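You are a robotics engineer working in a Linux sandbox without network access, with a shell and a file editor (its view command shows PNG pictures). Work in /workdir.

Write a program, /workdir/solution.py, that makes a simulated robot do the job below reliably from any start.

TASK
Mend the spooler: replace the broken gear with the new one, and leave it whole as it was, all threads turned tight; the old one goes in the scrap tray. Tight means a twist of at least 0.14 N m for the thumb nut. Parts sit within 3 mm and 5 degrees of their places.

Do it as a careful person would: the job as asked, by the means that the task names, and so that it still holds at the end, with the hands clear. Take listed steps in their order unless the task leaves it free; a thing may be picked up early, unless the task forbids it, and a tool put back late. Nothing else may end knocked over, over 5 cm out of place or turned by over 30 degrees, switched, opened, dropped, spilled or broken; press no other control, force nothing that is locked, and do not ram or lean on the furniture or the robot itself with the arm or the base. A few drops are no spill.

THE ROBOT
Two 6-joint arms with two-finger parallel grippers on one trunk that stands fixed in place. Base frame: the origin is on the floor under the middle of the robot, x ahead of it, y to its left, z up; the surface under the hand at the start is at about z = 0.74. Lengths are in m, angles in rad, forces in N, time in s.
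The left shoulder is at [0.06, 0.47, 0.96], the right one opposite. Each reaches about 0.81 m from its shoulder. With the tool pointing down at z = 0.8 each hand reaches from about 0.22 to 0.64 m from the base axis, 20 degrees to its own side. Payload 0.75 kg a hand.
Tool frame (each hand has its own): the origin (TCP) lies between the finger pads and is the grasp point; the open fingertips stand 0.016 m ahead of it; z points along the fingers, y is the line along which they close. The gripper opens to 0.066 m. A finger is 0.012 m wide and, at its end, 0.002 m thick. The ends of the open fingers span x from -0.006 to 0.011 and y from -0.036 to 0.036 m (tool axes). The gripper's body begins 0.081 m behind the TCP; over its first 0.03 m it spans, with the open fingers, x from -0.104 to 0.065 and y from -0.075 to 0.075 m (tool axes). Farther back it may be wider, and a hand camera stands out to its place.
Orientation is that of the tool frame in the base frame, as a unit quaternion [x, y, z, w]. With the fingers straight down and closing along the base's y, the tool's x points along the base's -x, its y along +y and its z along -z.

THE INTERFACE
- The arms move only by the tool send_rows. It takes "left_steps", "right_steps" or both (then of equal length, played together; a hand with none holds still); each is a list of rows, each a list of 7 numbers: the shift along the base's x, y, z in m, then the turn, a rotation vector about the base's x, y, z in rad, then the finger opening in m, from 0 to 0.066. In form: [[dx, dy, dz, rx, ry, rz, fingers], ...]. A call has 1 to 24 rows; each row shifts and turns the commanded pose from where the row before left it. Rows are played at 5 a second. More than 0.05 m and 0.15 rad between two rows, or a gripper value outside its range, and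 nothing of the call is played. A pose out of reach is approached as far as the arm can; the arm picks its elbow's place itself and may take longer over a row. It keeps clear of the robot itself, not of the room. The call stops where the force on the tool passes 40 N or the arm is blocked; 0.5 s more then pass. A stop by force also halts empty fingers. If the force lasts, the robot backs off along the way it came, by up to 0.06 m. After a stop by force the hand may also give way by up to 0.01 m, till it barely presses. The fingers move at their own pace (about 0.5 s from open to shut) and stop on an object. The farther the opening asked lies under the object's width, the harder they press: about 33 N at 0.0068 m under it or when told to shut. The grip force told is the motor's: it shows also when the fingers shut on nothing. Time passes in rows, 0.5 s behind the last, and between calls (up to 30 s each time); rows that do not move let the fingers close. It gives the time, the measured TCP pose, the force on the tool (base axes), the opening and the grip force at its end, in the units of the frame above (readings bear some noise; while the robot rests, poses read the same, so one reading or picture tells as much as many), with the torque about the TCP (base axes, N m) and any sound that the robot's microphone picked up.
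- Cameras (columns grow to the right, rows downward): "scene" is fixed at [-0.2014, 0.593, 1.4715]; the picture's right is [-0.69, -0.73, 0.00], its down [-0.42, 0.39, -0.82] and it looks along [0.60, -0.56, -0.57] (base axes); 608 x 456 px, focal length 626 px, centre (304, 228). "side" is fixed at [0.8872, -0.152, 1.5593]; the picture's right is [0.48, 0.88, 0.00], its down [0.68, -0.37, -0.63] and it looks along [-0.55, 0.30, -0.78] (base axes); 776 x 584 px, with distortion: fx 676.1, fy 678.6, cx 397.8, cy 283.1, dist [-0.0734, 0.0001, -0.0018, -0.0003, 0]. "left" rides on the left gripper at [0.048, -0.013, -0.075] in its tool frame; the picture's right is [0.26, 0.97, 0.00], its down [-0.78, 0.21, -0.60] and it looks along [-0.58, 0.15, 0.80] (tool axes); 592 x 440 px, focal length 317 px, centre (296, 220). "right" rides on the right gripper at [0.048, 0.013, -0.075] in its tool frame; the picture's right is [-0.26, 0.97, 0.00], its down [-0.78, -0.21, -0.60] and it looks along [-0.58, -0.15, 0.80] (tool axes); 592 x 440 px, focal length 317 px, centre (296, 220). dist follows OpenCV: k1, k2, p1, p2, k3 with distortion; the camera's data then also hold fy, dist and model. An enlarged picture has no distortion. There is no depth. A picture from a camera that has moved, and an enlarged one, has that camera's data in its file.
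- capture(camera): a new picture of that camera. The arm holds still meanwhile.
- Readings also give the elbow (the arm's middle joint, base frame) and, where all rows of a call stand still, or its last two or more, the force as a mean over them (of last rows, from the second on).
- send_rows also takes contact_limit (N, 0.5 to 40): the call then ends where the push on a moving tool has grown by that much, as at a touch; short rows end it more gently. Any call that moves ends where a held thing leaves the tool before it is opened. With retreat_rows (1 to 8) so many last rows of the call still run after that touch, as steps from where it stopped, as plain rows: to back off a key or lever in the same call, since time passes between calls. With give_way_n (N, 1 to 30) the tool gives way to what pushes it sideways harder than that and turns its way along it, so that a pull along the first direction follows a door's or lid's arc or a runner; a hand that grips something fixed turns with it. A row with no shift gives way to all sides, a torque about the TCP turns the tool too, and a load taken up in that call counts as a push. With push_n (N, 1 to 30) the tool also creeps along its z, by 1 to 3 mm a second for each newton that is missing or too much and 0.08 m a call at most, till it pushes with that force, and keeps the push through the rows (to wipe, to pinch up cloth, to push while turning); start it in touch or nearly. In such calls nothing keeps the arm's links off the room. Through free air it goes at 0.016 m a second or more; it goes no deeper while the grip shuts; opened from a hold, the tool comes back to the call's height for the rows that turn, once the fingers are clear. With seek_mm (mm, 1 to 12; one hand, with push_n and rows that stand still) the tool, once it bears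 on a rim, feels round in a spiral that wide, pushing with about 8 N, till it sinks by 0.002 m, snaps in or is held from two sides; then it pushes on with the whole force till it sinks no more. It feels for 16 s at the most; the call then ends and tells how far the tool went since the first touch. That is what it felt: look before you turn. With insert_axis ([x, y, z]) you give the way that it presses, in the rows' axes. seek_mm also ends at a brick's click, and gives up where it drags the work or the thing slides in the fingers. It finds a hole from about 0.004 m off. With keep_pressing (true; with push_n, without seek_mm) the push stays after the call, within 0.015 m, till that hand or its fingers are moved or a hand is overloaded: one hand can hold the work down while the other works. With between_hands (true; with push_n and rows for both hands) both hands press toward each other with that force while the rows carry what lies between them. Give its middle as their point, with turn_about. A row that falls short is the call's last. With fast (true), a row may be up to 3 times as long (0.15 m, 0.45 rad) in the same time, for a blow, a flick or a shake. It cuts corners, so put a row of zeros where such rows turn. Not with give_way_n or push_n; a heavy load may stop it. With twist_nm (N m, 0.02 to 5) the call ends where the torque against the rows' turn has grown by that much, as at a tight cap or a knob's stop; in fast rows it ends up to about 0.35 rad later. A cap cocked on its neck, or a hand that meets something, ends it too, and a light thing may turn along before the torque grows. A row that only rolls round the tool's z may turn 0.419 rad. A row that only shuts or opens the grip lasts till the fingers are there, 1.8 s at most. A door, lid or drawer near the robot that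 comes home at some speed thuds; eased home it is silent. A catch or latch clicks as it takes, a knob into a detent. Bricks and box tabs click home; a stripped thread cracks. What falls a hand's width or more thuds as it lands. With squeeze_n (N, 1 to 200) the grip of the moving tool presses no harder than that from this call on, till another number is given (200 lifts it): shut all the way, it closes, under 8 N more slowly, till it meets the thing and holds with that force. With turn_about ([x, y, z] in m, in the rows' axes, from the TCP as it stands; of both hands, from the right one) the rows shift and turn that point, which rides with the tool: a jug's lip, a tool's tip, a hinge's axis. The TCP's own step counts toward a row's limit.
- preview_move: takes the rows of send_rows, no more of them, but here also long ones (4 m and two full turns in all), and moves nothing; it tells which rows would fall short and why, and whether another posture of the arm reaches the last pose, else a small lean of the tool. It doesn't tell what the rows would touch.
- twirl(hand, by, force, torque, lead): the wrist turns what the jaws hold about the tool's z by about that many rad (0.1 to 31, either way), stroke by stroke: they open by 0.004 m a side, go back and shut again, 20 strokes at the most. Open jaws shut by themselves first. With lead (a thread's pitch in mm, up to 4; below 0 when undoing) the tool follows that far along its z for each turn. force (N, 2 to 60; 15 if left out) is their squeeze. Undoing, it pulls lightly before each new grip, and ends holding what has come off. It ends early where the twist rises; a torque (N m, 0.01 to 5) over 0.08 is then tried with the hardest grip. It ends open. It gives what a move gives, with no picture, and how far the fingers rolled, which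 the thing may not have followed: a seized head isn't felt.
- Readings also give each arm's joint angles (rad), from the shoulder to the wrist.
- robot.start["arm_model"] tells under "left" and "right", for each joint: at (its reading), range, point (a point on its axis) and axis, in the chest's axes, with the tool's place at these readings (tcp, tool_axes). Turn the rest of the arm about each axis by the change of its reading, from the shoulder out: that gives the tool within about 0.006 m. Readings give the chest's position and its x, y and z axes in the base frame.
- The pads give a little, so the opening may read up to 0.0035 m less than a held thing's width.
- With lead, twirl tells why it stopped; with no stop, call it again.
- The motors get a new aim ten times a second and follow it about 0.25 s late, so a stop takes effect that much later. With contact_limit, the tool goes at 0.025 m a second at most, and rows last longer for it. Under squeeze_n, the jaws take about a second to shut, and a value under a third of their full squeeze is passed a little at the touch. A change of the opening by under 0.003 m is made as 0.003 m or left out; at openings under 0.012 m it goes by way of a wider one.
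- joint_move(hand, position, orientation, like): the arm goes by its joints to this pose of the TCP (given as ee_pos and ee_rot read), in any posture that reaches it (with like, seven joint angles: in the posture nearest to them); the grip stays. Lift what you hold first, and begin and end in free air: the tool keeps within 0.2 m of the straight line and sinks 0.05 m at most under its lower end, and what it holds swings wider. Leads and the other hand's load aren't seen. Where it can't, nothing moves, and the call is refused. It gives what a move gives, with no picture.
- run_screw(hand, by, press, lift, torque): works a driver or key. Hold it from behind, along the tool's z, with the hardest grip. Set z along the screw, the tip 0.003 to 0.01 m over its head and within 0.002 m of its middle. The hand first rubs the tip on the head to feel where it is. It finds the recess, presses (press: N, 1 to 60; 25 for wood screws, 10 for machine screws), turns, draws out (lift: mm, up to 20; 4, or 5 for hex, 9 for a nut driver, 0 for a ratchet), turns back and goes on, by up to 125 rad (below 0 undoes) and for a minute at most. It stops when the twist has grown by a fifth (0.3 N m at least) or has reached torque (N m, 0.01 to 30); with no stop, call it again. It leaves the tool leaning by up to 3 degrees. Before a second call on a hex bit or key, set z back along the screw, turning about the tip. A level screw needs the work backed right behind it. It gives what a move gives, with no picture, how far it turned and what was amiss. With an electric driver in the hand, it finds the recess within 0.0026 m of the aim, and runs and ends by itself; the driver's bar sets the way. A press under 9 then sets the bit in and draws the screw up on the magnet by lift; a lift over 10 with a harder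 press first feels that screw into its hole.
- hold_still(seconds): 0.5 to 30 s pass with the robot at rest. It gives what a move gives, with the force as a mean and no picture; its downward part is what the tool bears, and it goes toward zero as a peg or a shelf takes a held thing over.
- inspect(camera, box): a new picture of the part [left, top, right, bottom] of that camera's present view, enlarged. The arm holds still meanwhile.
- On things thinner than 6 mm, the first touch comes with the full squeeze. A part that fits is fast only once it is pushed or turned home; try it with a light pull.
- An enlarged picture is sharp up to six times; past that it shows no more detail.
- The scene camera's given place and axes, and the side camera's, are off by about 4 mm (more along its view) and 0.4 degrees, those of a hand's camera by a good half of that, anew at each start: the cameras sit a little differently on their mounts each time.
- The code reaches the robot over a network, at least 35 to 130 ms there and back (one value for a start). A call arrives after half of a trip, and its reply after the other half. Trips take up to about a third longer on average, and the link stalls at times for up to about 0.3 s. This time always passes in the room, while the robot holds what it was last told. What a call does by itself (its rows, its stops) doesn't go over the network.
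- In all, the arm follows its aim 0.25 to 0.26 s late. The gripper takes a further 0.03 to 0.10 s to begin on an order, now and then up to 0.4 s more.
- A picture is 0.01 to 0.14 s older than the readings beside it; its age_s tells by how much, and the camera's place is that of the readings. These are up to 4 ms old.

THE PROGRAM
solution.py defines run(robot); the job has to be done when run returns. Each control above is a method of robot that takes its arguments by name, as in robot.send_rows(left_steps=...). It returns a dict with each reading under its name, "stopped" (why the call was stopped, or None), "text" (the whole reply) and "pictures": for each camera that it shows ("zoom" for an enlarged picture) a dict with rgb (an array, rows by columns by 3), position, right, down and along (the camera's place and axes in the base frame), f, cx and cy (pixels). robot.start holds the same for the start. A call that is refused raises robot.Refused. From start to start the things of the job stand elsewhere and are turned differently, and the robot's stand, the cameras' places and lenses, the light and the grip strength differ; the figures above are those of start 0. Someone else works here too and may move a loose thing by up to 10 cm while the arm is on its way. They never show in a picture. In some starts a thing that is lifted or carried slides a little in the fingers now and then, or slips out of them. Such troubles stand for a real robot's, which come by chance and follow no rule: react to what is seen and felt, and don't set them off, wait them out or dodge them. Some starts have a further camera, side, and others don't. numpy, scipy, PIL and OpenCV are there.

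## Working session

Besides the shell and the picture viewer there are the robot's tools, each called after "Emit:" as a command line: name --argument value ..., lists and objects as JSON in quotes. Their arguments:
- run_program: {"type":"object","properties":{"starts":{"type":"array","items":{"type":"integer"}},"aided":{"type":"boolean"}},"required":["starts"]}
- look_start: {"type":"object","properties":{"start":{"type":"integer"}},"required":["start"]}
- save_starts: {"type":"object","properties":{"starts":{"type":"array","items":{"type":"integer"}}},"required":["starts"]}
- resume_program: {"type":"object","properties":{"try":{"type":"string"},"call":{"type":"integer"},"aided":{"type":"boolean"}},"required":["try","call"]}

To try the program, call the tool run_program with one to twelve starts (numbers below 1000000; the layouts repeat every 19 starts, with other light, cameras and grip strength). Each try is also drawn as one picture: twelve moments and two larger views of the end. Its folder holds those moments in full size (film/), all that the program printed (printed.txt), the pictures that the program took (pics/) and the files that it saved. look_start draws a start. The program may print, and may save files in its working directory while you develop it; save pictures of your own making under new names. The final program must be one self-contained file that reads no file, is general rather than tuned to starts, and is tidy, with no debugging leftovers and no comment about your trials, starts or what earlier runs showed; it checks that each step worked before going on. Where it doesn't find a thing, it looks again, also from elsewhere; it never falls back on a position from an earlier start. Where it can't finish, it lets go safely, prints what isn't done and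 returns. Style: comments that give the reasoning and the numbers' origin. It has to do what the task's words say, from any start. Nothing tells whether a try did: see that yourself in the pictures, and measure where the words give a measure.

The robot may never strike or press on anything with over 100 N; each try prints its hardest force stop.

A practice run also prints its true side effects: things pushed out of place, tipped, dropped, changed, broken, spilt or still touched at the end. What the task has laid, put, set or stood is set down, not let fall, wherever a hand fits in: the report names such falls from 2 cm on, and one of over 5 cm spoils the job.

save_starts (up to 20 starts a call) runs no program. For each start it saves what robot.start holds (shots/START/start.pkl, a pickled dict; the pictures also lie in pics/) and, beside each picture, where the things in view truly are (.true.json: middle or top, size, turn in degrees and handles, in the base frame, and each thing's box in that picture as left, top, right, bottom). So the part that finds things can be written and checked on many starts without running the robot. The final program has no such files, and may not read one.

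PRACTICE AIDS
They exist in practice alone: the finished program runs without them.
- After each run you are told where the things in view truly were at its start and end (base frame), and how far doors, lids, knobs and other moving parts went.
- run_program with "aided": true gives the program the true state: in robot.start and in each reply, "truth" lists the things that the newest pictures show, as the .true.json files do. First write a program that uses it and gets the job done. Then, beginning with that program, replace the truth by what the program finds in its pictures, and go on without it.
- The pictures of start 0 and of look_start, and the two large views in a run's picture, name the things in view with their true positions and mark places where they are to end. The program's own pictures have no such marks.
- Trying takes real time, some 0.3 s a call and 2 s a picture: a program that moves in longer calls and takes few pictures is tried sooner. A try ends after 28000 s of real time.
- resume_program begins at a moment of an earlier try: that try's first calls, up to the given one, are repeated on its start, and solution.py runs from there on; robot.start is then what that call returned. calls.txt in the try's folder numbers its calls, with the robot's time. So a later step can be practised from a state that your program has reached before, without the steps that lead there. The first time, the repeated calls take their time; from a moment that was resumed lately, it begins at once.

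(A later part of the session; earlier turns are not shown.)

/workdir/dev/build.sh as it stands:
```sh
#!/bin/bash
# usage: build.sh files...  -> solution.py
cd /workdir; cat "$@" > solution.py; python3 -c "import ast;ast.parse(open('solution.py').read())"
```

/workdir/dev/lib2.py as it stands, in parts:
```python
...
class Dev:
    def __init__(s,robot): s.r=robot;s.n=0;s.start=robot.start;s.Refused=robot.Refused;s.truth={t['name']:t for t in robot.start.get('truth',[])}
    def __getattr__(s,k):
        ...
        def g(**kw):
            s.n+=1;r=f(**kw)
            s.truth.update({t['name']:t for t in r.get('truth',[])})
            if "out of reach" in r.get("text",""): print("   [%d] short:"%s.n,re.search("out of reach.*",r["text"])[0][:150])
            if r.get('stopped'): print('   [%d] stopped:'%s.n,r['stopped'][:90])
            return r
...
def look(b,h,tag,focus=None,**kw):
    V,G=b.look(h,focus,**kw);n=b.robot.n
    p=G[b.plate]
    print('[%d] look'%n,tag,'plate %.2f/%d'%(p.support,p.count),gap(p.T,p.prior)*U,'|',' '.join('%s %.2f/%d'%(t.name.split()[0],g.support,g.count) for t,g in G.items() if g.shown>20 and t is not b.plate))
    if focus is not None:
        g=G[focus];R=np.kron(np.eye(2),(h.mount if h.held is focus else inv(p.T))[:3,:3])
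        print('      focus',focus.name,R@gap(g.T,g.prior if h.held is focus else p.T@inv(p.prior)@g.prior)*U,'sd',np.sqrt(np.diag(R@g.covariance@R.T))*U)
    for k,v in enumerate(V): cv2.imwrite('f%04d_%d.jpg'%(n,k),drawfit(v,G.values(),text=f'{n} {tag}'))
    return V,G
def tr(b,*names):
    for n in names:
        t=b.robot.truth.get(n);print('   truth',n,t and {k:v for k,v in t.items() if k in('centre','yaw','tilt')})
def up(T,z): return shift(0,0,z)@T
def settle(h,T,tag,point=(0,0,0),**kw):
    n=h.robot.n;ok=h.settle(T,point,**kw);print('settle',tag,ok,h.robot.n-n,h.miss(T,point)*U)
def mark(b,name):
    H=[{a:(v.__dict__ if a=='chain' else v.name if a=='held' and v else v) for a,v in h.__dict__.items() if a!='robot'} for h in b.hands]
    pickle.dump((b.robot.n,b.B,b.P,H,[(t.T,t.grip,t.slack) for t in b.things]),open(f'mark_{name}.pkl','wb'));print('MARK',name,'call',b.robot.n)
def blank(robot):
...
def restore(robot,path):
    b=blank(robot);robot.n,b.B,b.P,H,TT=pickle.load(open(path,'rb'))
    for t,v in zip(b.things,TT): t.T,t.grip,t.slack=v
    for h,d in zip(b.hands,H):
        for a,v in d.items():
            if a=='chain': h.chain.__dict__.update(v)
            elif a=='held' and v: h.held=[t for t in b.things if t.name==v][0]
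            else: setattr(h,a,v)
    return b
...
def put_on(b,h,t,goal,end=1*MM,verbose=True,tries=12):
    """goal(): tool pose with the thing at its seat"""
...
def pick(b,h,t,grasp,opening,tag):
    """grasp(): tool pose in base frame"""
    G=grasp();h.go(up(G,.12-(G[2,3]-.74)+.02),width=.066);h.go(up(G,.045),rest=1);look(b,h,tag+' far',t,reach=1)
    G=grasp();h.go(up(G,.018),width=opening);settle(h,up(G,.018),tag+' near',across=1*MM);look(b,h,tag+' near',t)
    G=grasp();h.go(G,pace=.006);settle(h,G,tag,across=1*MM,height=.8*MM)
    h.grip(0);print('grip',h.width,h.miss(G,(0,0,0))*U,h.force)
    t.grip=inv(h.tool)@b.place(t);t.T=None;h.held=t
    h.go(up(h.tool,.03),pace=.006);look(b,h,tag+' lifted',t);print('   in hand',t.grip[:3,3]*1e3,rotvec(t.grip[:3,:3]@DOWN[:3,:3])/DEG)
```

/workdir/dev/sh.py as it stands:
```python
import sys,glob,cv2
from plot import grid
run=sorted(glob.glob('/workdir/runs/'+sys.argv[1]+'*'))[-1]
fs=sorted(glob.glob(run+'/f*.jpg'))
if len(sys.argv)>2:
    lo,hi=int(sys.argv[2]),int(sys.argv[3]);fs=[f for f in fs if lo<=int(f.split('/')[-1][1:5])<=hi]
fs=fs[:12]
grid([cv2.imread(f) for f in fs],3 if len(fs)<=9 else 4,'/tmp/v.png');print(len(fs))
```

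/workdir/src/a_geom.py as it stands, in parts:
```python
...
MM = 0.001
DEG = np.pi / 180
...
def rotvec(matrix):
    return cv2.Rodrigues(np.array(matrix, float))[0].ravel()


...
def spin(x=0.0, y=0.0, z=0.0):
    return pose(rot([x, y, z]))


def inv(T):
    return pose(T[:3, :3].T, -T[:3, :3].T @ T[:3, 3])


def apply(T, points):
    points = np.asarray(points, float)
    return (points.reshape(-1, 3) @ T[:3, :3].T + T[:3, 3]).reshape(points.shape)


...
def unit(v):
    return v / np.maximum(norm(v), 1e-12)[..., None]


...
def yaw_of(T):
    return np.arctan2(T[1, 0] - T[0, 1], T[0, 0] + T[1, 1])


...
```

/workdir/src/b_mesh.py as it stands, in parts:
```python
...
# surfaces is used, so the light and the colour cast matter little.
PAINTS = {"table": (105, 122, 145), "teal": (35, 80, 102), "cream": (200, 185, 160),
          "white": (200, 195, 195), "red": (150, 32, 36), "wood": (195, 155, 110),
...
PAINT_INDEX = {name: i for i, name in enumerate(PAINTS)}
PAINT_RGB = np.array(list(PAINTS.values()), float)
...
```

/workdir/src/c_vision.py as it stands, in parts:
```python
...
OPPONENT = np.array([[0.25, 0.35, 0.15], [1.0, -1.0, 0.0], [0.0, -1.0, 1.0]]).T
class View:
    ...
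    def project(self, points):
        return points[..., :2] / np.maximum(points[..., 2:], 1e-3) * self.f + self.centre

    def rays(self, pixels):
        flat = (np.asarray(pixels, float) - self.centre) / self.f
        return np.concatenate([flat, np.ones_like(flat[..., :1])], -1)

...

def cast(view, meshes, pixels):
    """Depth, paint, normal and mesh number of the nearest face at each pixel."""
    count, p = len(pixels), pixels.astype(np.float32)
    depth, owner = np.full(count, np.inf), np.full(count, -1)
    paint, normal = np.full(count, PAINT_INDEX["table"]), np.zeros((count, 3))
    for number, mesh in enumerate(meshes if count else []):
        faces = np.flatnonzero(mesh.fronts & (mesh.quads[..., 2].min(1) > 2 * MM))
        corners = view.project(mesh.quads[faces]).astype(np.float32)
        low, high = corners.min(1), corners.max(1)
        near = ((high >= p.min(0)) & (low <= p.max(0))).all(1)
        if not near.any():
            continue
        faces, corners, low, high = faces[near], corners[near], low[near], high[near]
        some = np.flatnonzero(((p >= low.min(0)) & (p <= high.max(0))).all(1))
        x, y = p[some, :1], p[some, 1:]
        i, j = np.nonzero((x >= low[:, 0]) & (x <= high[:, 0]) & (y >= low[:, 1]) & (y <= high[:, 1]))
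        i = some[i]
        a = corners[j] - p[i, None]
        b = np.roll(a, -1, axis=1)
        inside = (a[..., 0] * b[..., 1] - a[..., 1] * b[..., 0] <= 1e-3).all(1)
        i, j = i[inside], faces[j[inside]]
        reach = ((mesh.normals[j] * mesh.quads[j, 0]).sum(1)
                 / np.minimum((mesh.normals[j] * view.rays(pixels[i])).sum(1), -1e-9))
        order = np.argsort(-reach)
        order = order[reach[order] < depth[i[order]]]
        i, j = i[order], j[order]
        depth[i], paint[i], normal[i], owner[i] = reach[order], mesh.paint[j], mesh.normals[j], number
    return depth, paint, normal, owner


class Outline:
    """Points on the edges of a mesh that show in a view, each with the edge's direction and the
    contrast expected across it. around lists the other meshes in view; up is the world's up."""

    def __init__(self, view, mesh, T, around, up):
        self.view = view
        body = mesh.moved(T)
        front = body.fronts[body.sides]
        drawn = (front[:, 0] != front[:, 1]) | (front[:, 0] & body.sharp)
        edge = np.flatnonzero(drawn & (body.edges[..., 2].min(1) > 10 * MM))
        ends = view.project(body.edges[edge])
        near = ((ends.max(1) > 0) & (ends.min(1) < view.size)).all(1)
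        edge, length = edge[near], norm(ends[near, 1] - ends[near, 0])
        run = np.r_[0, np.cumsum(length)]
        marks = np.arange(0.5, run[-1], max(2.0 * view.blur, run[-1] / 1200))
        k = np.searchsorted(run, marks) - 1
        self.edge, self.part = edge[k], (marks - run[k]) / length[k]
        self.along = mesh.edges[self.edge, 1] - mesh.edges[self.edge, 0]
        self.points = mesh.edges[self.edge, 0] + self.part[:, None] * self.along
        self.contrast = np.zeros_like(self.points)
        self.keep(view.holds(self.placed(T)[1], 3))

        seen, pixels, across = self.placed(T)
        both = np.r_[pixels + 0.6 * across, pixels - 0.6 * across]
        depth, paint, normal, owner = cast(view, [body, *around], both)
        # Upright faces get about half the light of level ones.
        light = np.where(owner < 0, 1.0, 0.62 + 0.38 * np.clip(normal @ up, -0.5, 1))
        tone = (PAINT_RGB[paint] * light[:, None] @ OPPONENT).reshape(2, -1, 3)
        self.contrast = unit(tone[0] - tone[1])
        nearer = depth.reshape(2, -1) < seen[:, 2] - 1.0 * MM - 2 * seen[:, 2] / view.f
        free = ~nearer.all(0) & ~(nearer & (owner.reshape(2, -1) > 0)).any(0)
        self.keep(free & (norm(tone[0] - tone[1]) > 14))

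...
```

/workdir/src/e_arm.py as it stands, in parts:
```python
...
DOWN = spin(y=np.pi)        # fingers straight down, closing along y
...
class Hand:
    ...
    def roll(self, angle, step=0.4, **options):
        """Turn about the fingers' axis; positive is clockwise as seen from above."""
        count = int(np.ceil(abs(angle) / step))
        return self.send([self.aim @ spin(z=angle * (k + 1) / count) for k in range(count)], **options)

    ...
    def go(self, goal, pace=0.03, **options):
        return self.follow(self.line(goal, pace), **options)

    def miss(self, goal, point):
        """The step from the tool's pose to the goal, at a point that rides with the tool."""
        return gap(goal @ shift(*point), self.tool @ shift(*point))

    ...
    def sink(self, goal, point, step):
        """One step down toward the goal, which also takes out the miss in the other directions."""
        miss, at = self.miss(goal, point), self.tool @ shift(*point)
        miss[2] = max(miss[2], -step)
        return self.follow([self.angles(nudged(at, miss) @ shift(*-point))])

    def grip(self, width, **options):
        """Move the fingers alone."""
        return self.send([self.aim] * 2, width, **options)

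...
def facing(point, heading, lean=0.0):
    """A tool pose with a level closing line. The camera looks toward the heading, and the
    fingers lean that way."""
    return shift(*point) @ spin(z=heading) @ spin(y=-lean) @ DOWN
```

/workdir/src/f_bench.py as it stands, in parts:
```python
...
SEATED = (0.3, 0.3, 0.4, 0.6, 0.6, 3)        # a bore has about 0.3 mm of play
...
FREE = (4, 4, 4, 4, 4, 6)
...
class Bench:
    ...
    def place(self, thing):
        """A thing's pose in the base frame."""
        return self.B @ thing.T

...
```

View /tmp/v.png

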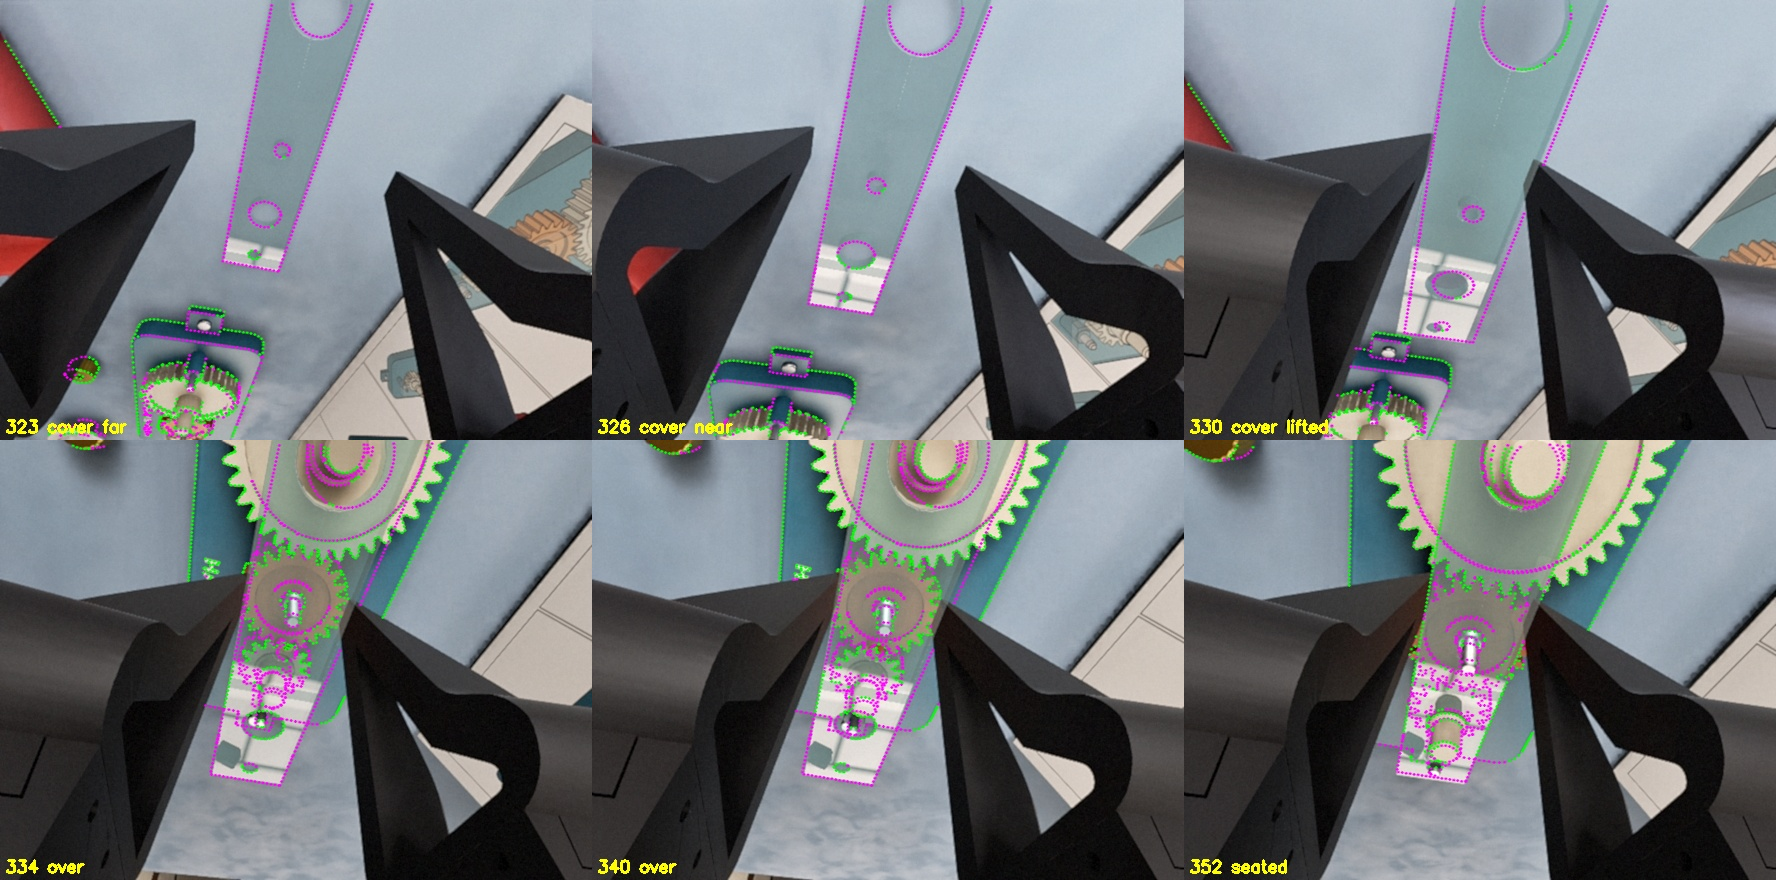

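```bash
cd /workdir; ls runs/029_start8/pics | tail -20; cat dev/dv.py; cat > /tmp/a.py <<'E'
import cv2,glob,numpy as np
fs=sorted(glob.glob('/workdir/runs/029_start8/pics/*left.png'))
print(fs)
im=cv2.imread(fs[-5])[...,::-1]
for p in [(310,130),(250,130),(380,130),(290,200),(240,200)]: print(p,im[p[1]-3:p[1]+4,p[0]-3:p[0]+4].mean((0,1)).round())
im=cv2.imread(fs[-1])[...,::-1]
for p in [(320,100),(260,80),(400,90),(370,100),(380,160),(240,130)]: print(p,im[p[1]-2:p[1]+3,p[0]-2:p[0]+3].mean((0,1)).round())
cv2.imwrite('/tmp/v.png',np.hstack([cv2.resize(cv2.imread(f),None,fx=1.5,fy=1.5) for f in (fs[-5],fs[-2])]))
E
dev/py /tmp/a.py
```

```text
349_zoom.json
349_zoom.png
351_left.json
351_left.png
352_zoom.json
352_zoom.png
366_left.json
366_left.png
370_left.json
370_left.png
374_left.json
374_left.png
378_left.json
378_left.png
384_left.json
384_left.png
397_left.json
397_left.png
import sys,glob,pickle,time
sys.path.insert(0,'/workdir/dev')
for f in sorted(glob.glob('/workdir/src/*.py')):
    exec(compile(open(f).read(),f,'exec'))
from plot import panel,grid
np.set_printoptions(precision=2,suppress=True,linewidth=200)
U=np.array([1e3,1e3,1e3,57.3,57.3,57.3])
def drawfit(view,guesses,scale=1,gamma=0.8,text=''):
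    im=np.uint8(255*(view.rgb[...,::-1]/255.)**gamma)
    if scale!=1: im=cv2.resize(im,None,fx=scale,fy=scale,interpolation=cv2.INTER_CUBIC)
    im=np.ascontiguousarray(im)
    for g in guesses:
        for o in g.outlines:
            if o.view is not view: continue
            _,px,_=o.placed(g.T)
            w=o.misses(g.T,1.5*view.blur)[1] if hasattr(o,'found') else np.ones(len(px))
            for p,v in zip(px,w):
                cv2.circle(im,tuple(np.int32(((p+.5)*scale-.5)*16)),13,(0,255,0) if v>0.4 else (255,0,255),-1,cv2.LINE_AA,4)
    cv2.putText(im,text,(5,im.shape[0]-8),0,.55,(0,255,255),2)
    return im
def ld(pat): return pickle.load(open(sorted(glob.glob('/workdir/'+pat))[-1],'rb'))
import json,os
def loadview(path,enl=None):
    j=json.load(open(path+'.json'));j['rgb']=np.ascontiguousarray(cv2.imread(path+'.png')[...,::-1])
    return View(j,j['f']/317. if enl is None and 'zoom' in path else 1.0)
['/workdir/runs/029_start8/pics/351_left.png', '/workdir/runs/029_start8/pics/366_left.png', '/workdir/runs/029_start8/pics/370_left.png', '/workdir/runs/029_start8/pics/374_left.png', '/workdir/runs/029_start8/pics/378_left.png', '/workdir/runs/029_start8/pics/384_left.png', '/workdir/runs/029_start8/pics/397_left.png']
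(310, 130) [121. 147. 154.]
(250, 130) [133. 154. 163.]
(380, 130) [168. 184. 197.]
(290, 200) [119. 144. 150.]
(240, 200) [118. 140. 145.]
(320, 100) [100. 115. 103.]
(260, 80) [125. 141. 124.]
(400, 90) [203. 183. 154.]
(370, 100) [123. 141. 123.]
(380, 160) [48. 81. 95.]
(240, 130) [ 8. 16. 20.]
```

View /tmp/v.png

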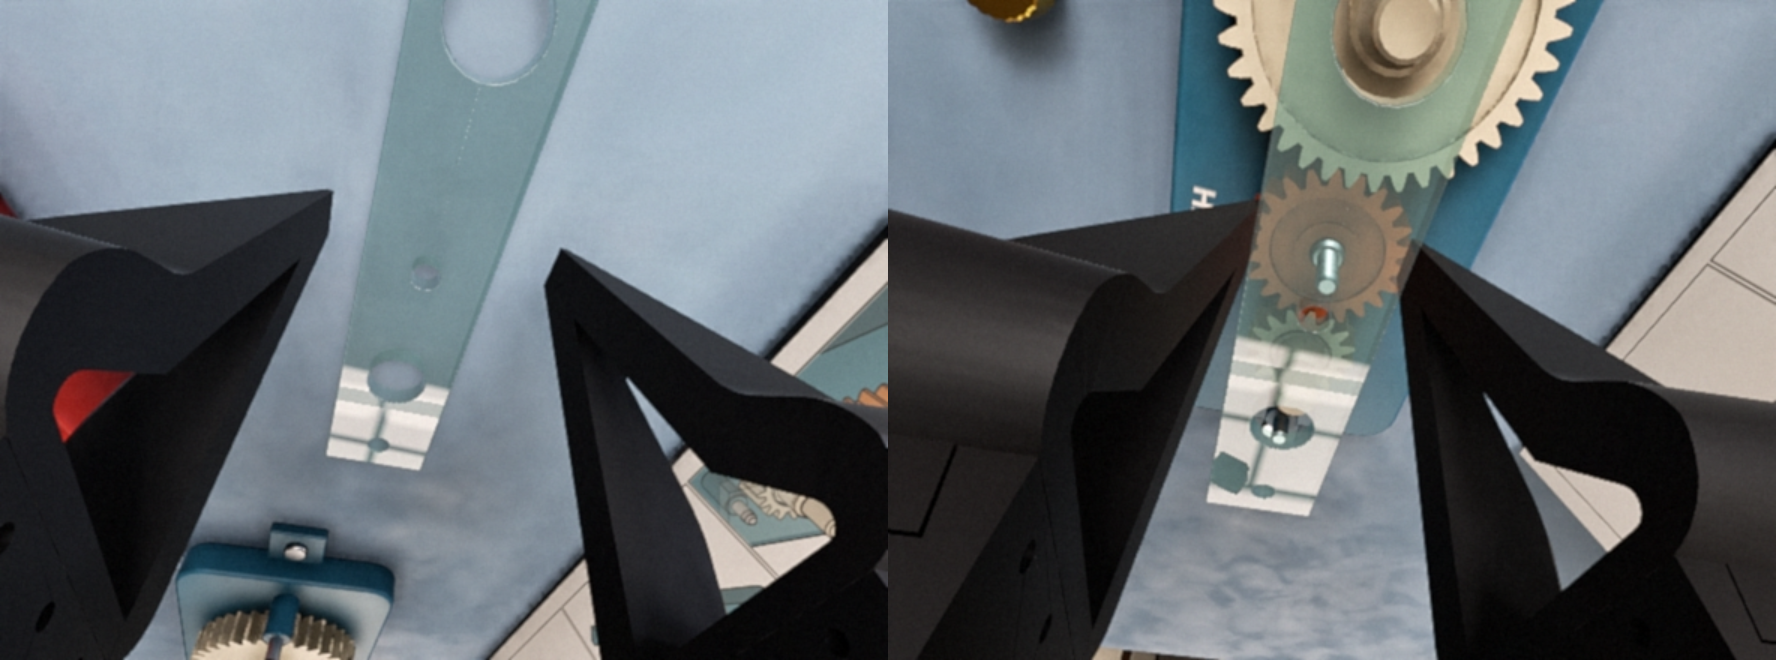

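```bash
cd /workdir; python3 - <<'E'
s=open('src/c_vision.py').read()
a=s.index('def cast(');b=s.index('class Outline')
s=s[:a]+'''def cast(view, meshes, pixels, up):
    """Depth, expected RGB and mesh number of the nearest face at each pixel; behind all lies
    the table."""
    count, p = len(pixels), pixels.astype(np.float32)
    depth, owner = np.full(count, np.inf), np.full(count, -1)
    colour = np.tile(PAINT_RGB[PAINT_INDEX["table"]], (count, 1))
    for number in sorted(range(len(meshes) if count else 0), key=lambda k: not meshes[k].opaque):
        mesh = meshes[number]
        faces = np.flatnonzero(mesh.fronts & (mesh.quads[..., 2].min(1) > 2 * MM))
        corners = view.project(mesh.quads[faces]).astype(np.float32)
        low, high = corners.min(1), corners.max(1)
        near = ((high >= p.min(0)) & (low <= p.max(0))).all(1)
        if not near.any():
            continue
        faces, corners, low, high = faces[near], corners[near], low[near], high[near]
        some = np.flatnonzero(((p >= low.min(0)) & (p <= high.max(0))).all(1))
        x, y = p[some, :1], p[some, 1:]
        i, j = np.nonzero((x >= low[:, 0]) & (x <= high[:, 0]) & (y >= low[:, 1]) & (y <= high[:, 1]))
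        i = some[i]
        a = corners[j] - p[i, None]
        b = np.roll(a, -1, axis=1)
        inside = (a[..., 0] * b[..., 1] - a[..., 1] * b[..., 0] <= 1e-3).all(1)
        i, j = i[inside], faces[j[inside]]
        reach = ((mesh.normals[j] * mesh.quads[j, 0]).sum(1)
                 / np.minimum((mesh.normals[j] * view.rays(pixels[i])).sum(1), -1e-9))
        order = np.argsort(-reach)
        order = order[reach[order] < depth[i[order]]]
        i, j = i[order], j[order]
        depth[i], owner[i] = reach[order], number
        if mesh.opaque:    # upright faces get about half the light of level ones
            light = 0.62 + 0.38 * np.clip(mesh.normals[j] @ up, -0.5, 1)
            colour[i] = PAINT_RGB[mesh.paint[j]] * light[:, None]
        else:              # the cover lets through a little over half of the light, tinted green
            colour[i] = colour[i] * (0.5, 0.62, 0.62) + 24
    return depth, colour, owner


'''+s[b:]
old=s[s.index('        depth, paint, normal, owner = cast'):s.index('        self.contrast = unit(tone')]
s=s.replace(old,'''        depth, colour, owner = cast(view, [body, *around], both, up)
        tone = (colour @ OPPONENT).reshape(2, -1, 3)
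''')
open('src/c_vision.py','w').write(s)
s=open('src/b_mesh.py').read()
s=s.replace('"table": (105, 122, 145)','"table": (118, 135, 158)')
open('src/b_mesh.py','w').write(s)
s=open('dev/lib2.py').read()
s=s.replace("s.n+=1;r=f(**kw)\n","s.n+=1;r=f(**kw)\n            if k in('capture','inspect'): s.pics.append(r['pictures'])\n")
s=s.replace("s.r=robot;s.n=0;","s.r=robot;s.n=0;s.pics=[];")
s=s.replace("    V,G=b.look(h,focus,**kw);n=b.robot.n\n","    st=pickle.dumps(state(b));b.robot.pics=[];V,G=b.look(h,focus,**kw);n=b.robot.n\n    if b.robot.r: pickle.dump((st,b.robot.pics,h.side,focus and focus.name,kw,tag),open('look%04d.pkl'%n,'wb'))\n")
s=s.replace('''def mark(b,name):
    H=''','''def state(b):
    H=''').replace('''    pickle.dump((b.robot.n,b.B,b.P,H,[(t.T,t.grip,t.slack) for t in b.things]),open(''','''    return (b.robot.n,b.B,b.P,H,[(t.T,t.grip,t.slack) for t in b.things])
def mark(b,name):
    pickle.dump(state(b),open(''')
s=s.replace("robot.n,b.B,b.P,H,TT=pickle.load(open(path,'rb'))","robot.n,b.B,b.P,H,TT=pickle.loads(path) if isinstance(path,bytes) else pickle.load(open(path,'rb'))")
s=s.replace("    t.grip=inv(h.tool)@b.place(t);t.T=None;h.held=t\n","    t.grip=inv(h.tool)@b.place(t);t.grip[1,3]=0;t.T=None;h.held=t\n")
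open('dev/lib2.py','w').write(s)
E
cat > dev/exp12.py <<'E'
def inhand(t): print('   in hand',t.grip[:3,3]*1e3,rotvec(t.grip[:3,:3]@DOWN[:3,:3])/DEG)
def run(robot):
    robot=Dev(robot);b=restore(robot,'/workdir/runs/029_start8/mark_cover.pkl');h=b.hands[0];t=b.cover
    t.grip[1,3]=0
    goal=lambda:b.B@t.seat@inv(t.grip)
    look(b,h,'over',t);inhand(t);settle(h,up(goal(),.020),'over',t.grip[:3,3]);look(b,h,'over',t);inhand(t)
    put_on(b,h,t,goal,tries=6);look(b,h,'seated',t);inhand(t)
    h.grip(.046);h.held=None;t.T=t.seat;t.slack=FREE;h.go(up(h.tool,.03),pace=.005);look(b,h,'let go',t);print(t.T[:3,3]*1e3,rotvec(t.T[:3,:3])/DEG);tr(b,'gear cover');t.slack=SEATED;t.T=t.seat
    h.go(up(h.tool,.05));t=b.nut
    grasp=lambda:facing(apply(b.place(t),[0,0,.019]),-60*DEG)
    pick(b,h,t,grasp,.036,'nut')
    def goal(hd=60*DEG):
        R=facing([0,0,0],hd)@t.grip
        return b.B@t.seat@spin(z=yaw_of(R))@inv(t.grip)
    h.go(up(h.tool,.05));h.go(up(goal(),.05));h.go(up(goal(),.022));look(b,h,'over',t);inhand(t);print(h.q)
    settle(h,up(goal(),.014),'over',t.grip[:3,3]);look(b,h,'over',t);inhand(t)
    mark(b,'nut')
    pt=t.grip[:3,3]
    for k in range(7):
        h.sink(goal(),pt,2*MM);print('    ',-h.miss(goal(),pt)*U,'F',h.force)
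    look(b,h,'on',t);inhand(t);tr(b,'thumb nut')
E
dev/build.sh src/*.py dev/lib2.py dev/exp12.py
```

```text
(no output)
```

Emit:
resume_program --try "029_start8" --call 340 --aided true

```text
start 8: the program ran to its end; ended at 412 s after 59 calls; force stops 0; side effects: sp nut is still touched; picture: runs/030_start8/film.png
truly, at the start (base frame, m): crank gear middle [0.37, 0.122, 0.773], turned -90.0 degrees; spindle gear middle [0.37, 0.026, 0.773], turned -90.0 degrees; new gear middle [0.225, 0.051, 0.746], turned -61.0 degrees; gear cover middle [0.37, 0.082, 0.773], turned -90.0 degrees; thumb nut middle [0.37, 0.064, 0.782], turned -90.0 degrees; spooler crank middle [0.37, 0.145, 0.805], turned -90.0 degrees; winding cone middle [0.37, 0.026, 0.826], turned -90.0 degrees; broken gear middle [0.37, 0.064, 0.762], turned -82.0 degrees; scrap tray top [0.244, 0.302, 0.744], turned -66.0 degrees; leaflet middle [0.589, 0.182, 0.873], turned -92.0 degrees; scrap tray middle [0.244, 0.302, 0.755], turned -66.0 degrees
truly, at the end (base frame, m): crank gear middle [0.37, 0.122, 0.773], turned -89.0 degrees; spindle gear middle [0.37, 0.026, 0.773], turned -90.0 degrees; new gear middle [0.37, 0.064, 0.762], turned 16.0 degrees; gear cover middle [0.37, 0.082, 0.773], turned -90.0 degrees; thumb nut middle [0.37, 0.064, 0.788], turned 39.0 degrees; spooler crank middle [0.28, 0.198, 0.762], turned -91.0 degrees; winding cone middle [0.261, -0.035, 0.788], turned -90.0 degrees; broken gear middle [0.247, 0.302, 0.75], turned -58.0 degrees; scrap tray top [0.249, 0.304, 0.744], turned -65.0 degrees; leaflet middle [0.589, 0.182, 0.873], turned -92.0 degrees; scrap tray middle [0.249, 0.304, 0.755], turned -65.0 degrees
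0.41  0.2   0.5  -0.04 -0.05  0.05] | crank 0.57/164 spindle 0.44/139 new 0.45/185 cover 0.54/182 thumb 0.57/266 crank 0.27/20 cone 0.27/42
      focus thumb nut [-1.04 -0.42 -0.11  0.04  0.04  0.18] sd [0.12 0.11 0.29 0.36 0.38 3.37]
settle nut near True 1 [-0.09 -0.46  1.29  0.01 -0.09  0.22]
[369] look nut near plate 0.50/330 [-0.11 -0.13  0.03 -0.04 -0.02 -0.03] | crank 0.62/72 spindle 0.45/157 new 0.43/85 cover 0.53/102 thumb 0.61/327 crank 0.21/26
      focus thumb nut [ 0.03  0.05 -0.09  0.02  0.09 -0.09] sd [0.11 0.11 0.23 0.33 0.37 3.05]
settle nut True 1 [-0.9   0.05  0.29  0.25  0.18 -0.29]
grip 0.0204 [ 0.3   0.04  0.48  0.25  0.18 -0.14] [ 1.55 -2.25 -0.22]
[375] look nut lifted plate 0.46/297 [-0.01  0.24 -0.13 -0.04  0.03  0.03] | crank 0.59/98 spindle 0.42/138 new 0.36/33 cover 0.48/93 thumb 0.58/329 crank 0.22/24
      focus thumb nut [-0.09  0.03  0.2   0.32 -0.34  0.24] sd [0.17 0.11 0.24 0.57 0.49 2.25]
   in hand [-0.07  0.03 18.72] [  0.53   0.4  -59.9 ]
[380] look over plate 0.60/399 [-0.17 -0.41  0.29 -0.1   0.12  0.05] | crank 0.63/261 spindle 0.40/215 new 0.45/336 cover 0.35/139 thumb 0.42/232 crank 0.85/23
      focus thumb nut [-1.4   0.23  1.1  -0.31 -2.73 -0.52] sd [0.39 0.17 0.41 0.7  0.87 2.5 ]
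   in hand [-1.47  0.26 19.82] [  1.68  -2.24 -60.4 ]
[0.9  0.72 1.29 0.06 1.14 1.98]
settle over False 8 [ 0.02 -1.02  1.54  0.04  0.03 -0.26]
[390] look over plate 0.65/395 [ 0.26 -0.15  0.22 -0.08  0.09  0.1 ] | crank 0.68/262 spindle 0.35/211 new 0.43/256 cover 0.33/139 thumb 0.41/225
      focus thumb nut [-0.2   0.04  0.15 -0.19 -0.48 -0.18] sd [0.39 0.17 0.41 0.69 0.88 2.49]
   in hand [-1.66  0.3  19.96] [  1.76  -2.78 -60.57]
MARK nut call 390
     [0.12 1.68 8.24 0.18 0.1  0.22] F [ 0.  -0.5  1.1]
     [-0.15  1.71  4.13  0.25  0.28 -0.21] F [-2.3  4.4  0.4]
     [ 0.01  1.57  4.02  0.24  0.18 -0.  ] F [-2.6  5.2 14.9]
     [-0.01  1.46  3.94  0.21  0.11  0.1 ] F [-6.5  9.7 15.5]
     [-0.19  0.79  2.13  0.21  0.25  0.03] F [-8.6 14.2 20.1]
     [-0.37  0.14  0.34  0.12  0.04 -0.08] F [-9.8 13.2 21.1]
     [-0.67 -0.   -0.17  0.08  0.1   0.17] F [-8.3 12.7 20.4]
[399] look on plate 0.71/372 [-0.25 -0.15  0.15 -0.06  0.04  0.04] | crank 0.52/217 spindle 0.27/185 new 0.35/184 cover 0.23/101 thumb 0.26/134
      focus thumb nut [-1.53  0.09 -3.26  0.09  0.36 -0.  ] sd [0.36 0.18 0.51 0.8  0.87 2.67]
   in hand [-3.19  0.39 16.7 ] [  1.65  -2.41 -60.57]
   truth thumb nut {'centre': [0.37, 0.064, 0.788], 'yaw': 39.0, 'tilt': 0}
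```

```bash
cd /workdir; head -32 runs/030_start8/printed.txt; dev/py dev/sh.py 030 372 400
```

```text
[341] look over plate 0.51/202 [ 0.15  0.06 -0.04  0.02  0.02  0.  ] | crank 0.52/473 spindle 0.29/124 new 0.39/189 cover 0.29/129 thumb 0.56/22
      focus cover [-0.37  0.04  0.68  0.19 -0.61  0.07] sd [0.36 0.18 0.45 0.88 0.54 0.2 ]
   in hand [-13.8    0.04  16.92] [  0.48  -0.28 -90.14]
settle over True 5 [-0.17  0.32  1.34 -0.25 -0.05 -0.45]
[347] look over plate 0.51/194 [-0.18 -0.04 -0.1   0.02 -0.03 -0.01] | crank 0.50/477 spindle 0.21/93 new 0.37/177 cover 0.32/147 thumb 0.53/19
      focus cover [-0.15  0.05  0.07 -0.03  0.02 -0.04] sd [0.35 0.15 0.41 0.94 0.47 0.17]
   in hand [-13.95   0.09  16.99] [  0.43  -0.29 -90.19]
     [ 1.01 -2.27 21.22 -0.48 -0.19 -0.11] F [ 3.  -3.3 -1.5]
     [-0.83  0.34 17.86 -0.2   0.01 -0.08] F [ 1.  -0.7 -1.1]
     [-1.27  1.29 17.24 -0.02  0.01  0.1 ] F [-1.6  1.4  0. ]
     [-0.83  0.99 13.57  0.29  0.27  0.12] F [-3.   2.6  0.6]
     [ 0.03 -0.09 10.83  0.07  0.09  0.1 ] F [-0.2 -0.8  0.8]
     [-0.54  1.04  8.71  0.21  0.17 -0.13] F [-1.3  0.   1.8]
     [-0.27  0.26  5.27  0.01 -0.05 -0.18] F [ 0.4 -0.4 -0.1]
     [-0.5   0.49  1.05  0.18  0.05  0.02] F [-2.   2.4  0.4]
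     [ 0.28 -0.22 -0.23 -0.02 -0.14 -0.11] F [-1.3  0.5  3.7]
  IN after 1 pecks 9 calls
[357] look seated plate 0.49/159 [-0.08 -0.12  0.33  0.    0.02  0.04] | crank 0.51/503 spindle 0.23/109 new 0.23/92 cover 0.43/202 thumb 0.55/26
      focus cover [-0.36 -0.01 -0.26  0.08 -0.55 -0.02] sd [0.29 0.12 0.28 0.89 0.35 0.13]
   in hand [-14.31   0.09  16.73] [  0.94  -0.66 -90.2 ]
[360] look let go plate 0.51/233 [-0.2  -0.05 -0.02  0.04 -0.01 -0.02] | crank 0.49/487 spindle 0.31/134 new 0.42/235 cover 0.42/181 thumb 0.59/35
      focus cover [ 0.42 -0.44 -0.27 -0.12  0.76 -0.06] sd [0.24 0.42 0.45 0.62 2.57 0.16]
[ 0.42 -0.44 29.73] [-0.12  0.76 -0.06]
   truth gear cover {'centre': [0.37, 0.082, 0.773], 'yaw': -90.0, 'tilt': 0}
[365] look nut far plate 0.51/437 [-0.41  0.2   0.5  -0.04 -0.05  0.05] | crank 0.57/164 spindle 0.44/139 new 0.45/185 cover 0.54/182 thumb 0.57/266 crank 0.27/20 cone 0.27/42
      focus thumb nut [-1.04 -0.42 -0.11  0.04  0.04  0.18] sd [0.12 0.11 0.29 0.36 0.38 3.37]
settle nut near True 1 [-0.09 -0.46  1.29  0.01 -0.09  0.22]
[369] look nut near plate 0.50/330 [-0.11 -0.13  0.03 -0.04 -0.02 -0.03] | crank 0.62/72 spindle 0.45/157 new 0.43/85 cover 0.53/102 thumb 0.61/327 crank 0.21/26
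      focus thumb nut [ 0.03  0.05 -0.09  0.02  0.09 -0.09] sd [0.11 0.11 0.23 0.33 0.37 3.05]
settle nut True 1 [-0.9   0.05  0.29  0.25  0.18 -0.29]
grip 0.0204 [ 0.3   0.04  0.48  0.25  0.18 -0.14] [ 1.55 -2.25 -0.22]
[375] look nut lifted plate 0.46/297 [-0.01  0.24 -0.13 -0.04  0.03  0.03] | crank 0.59/98 spindle 0.42/138 new 0.36/33 cover 0.48/93 thumb 0.58/329 crank 0.22/24
8
```

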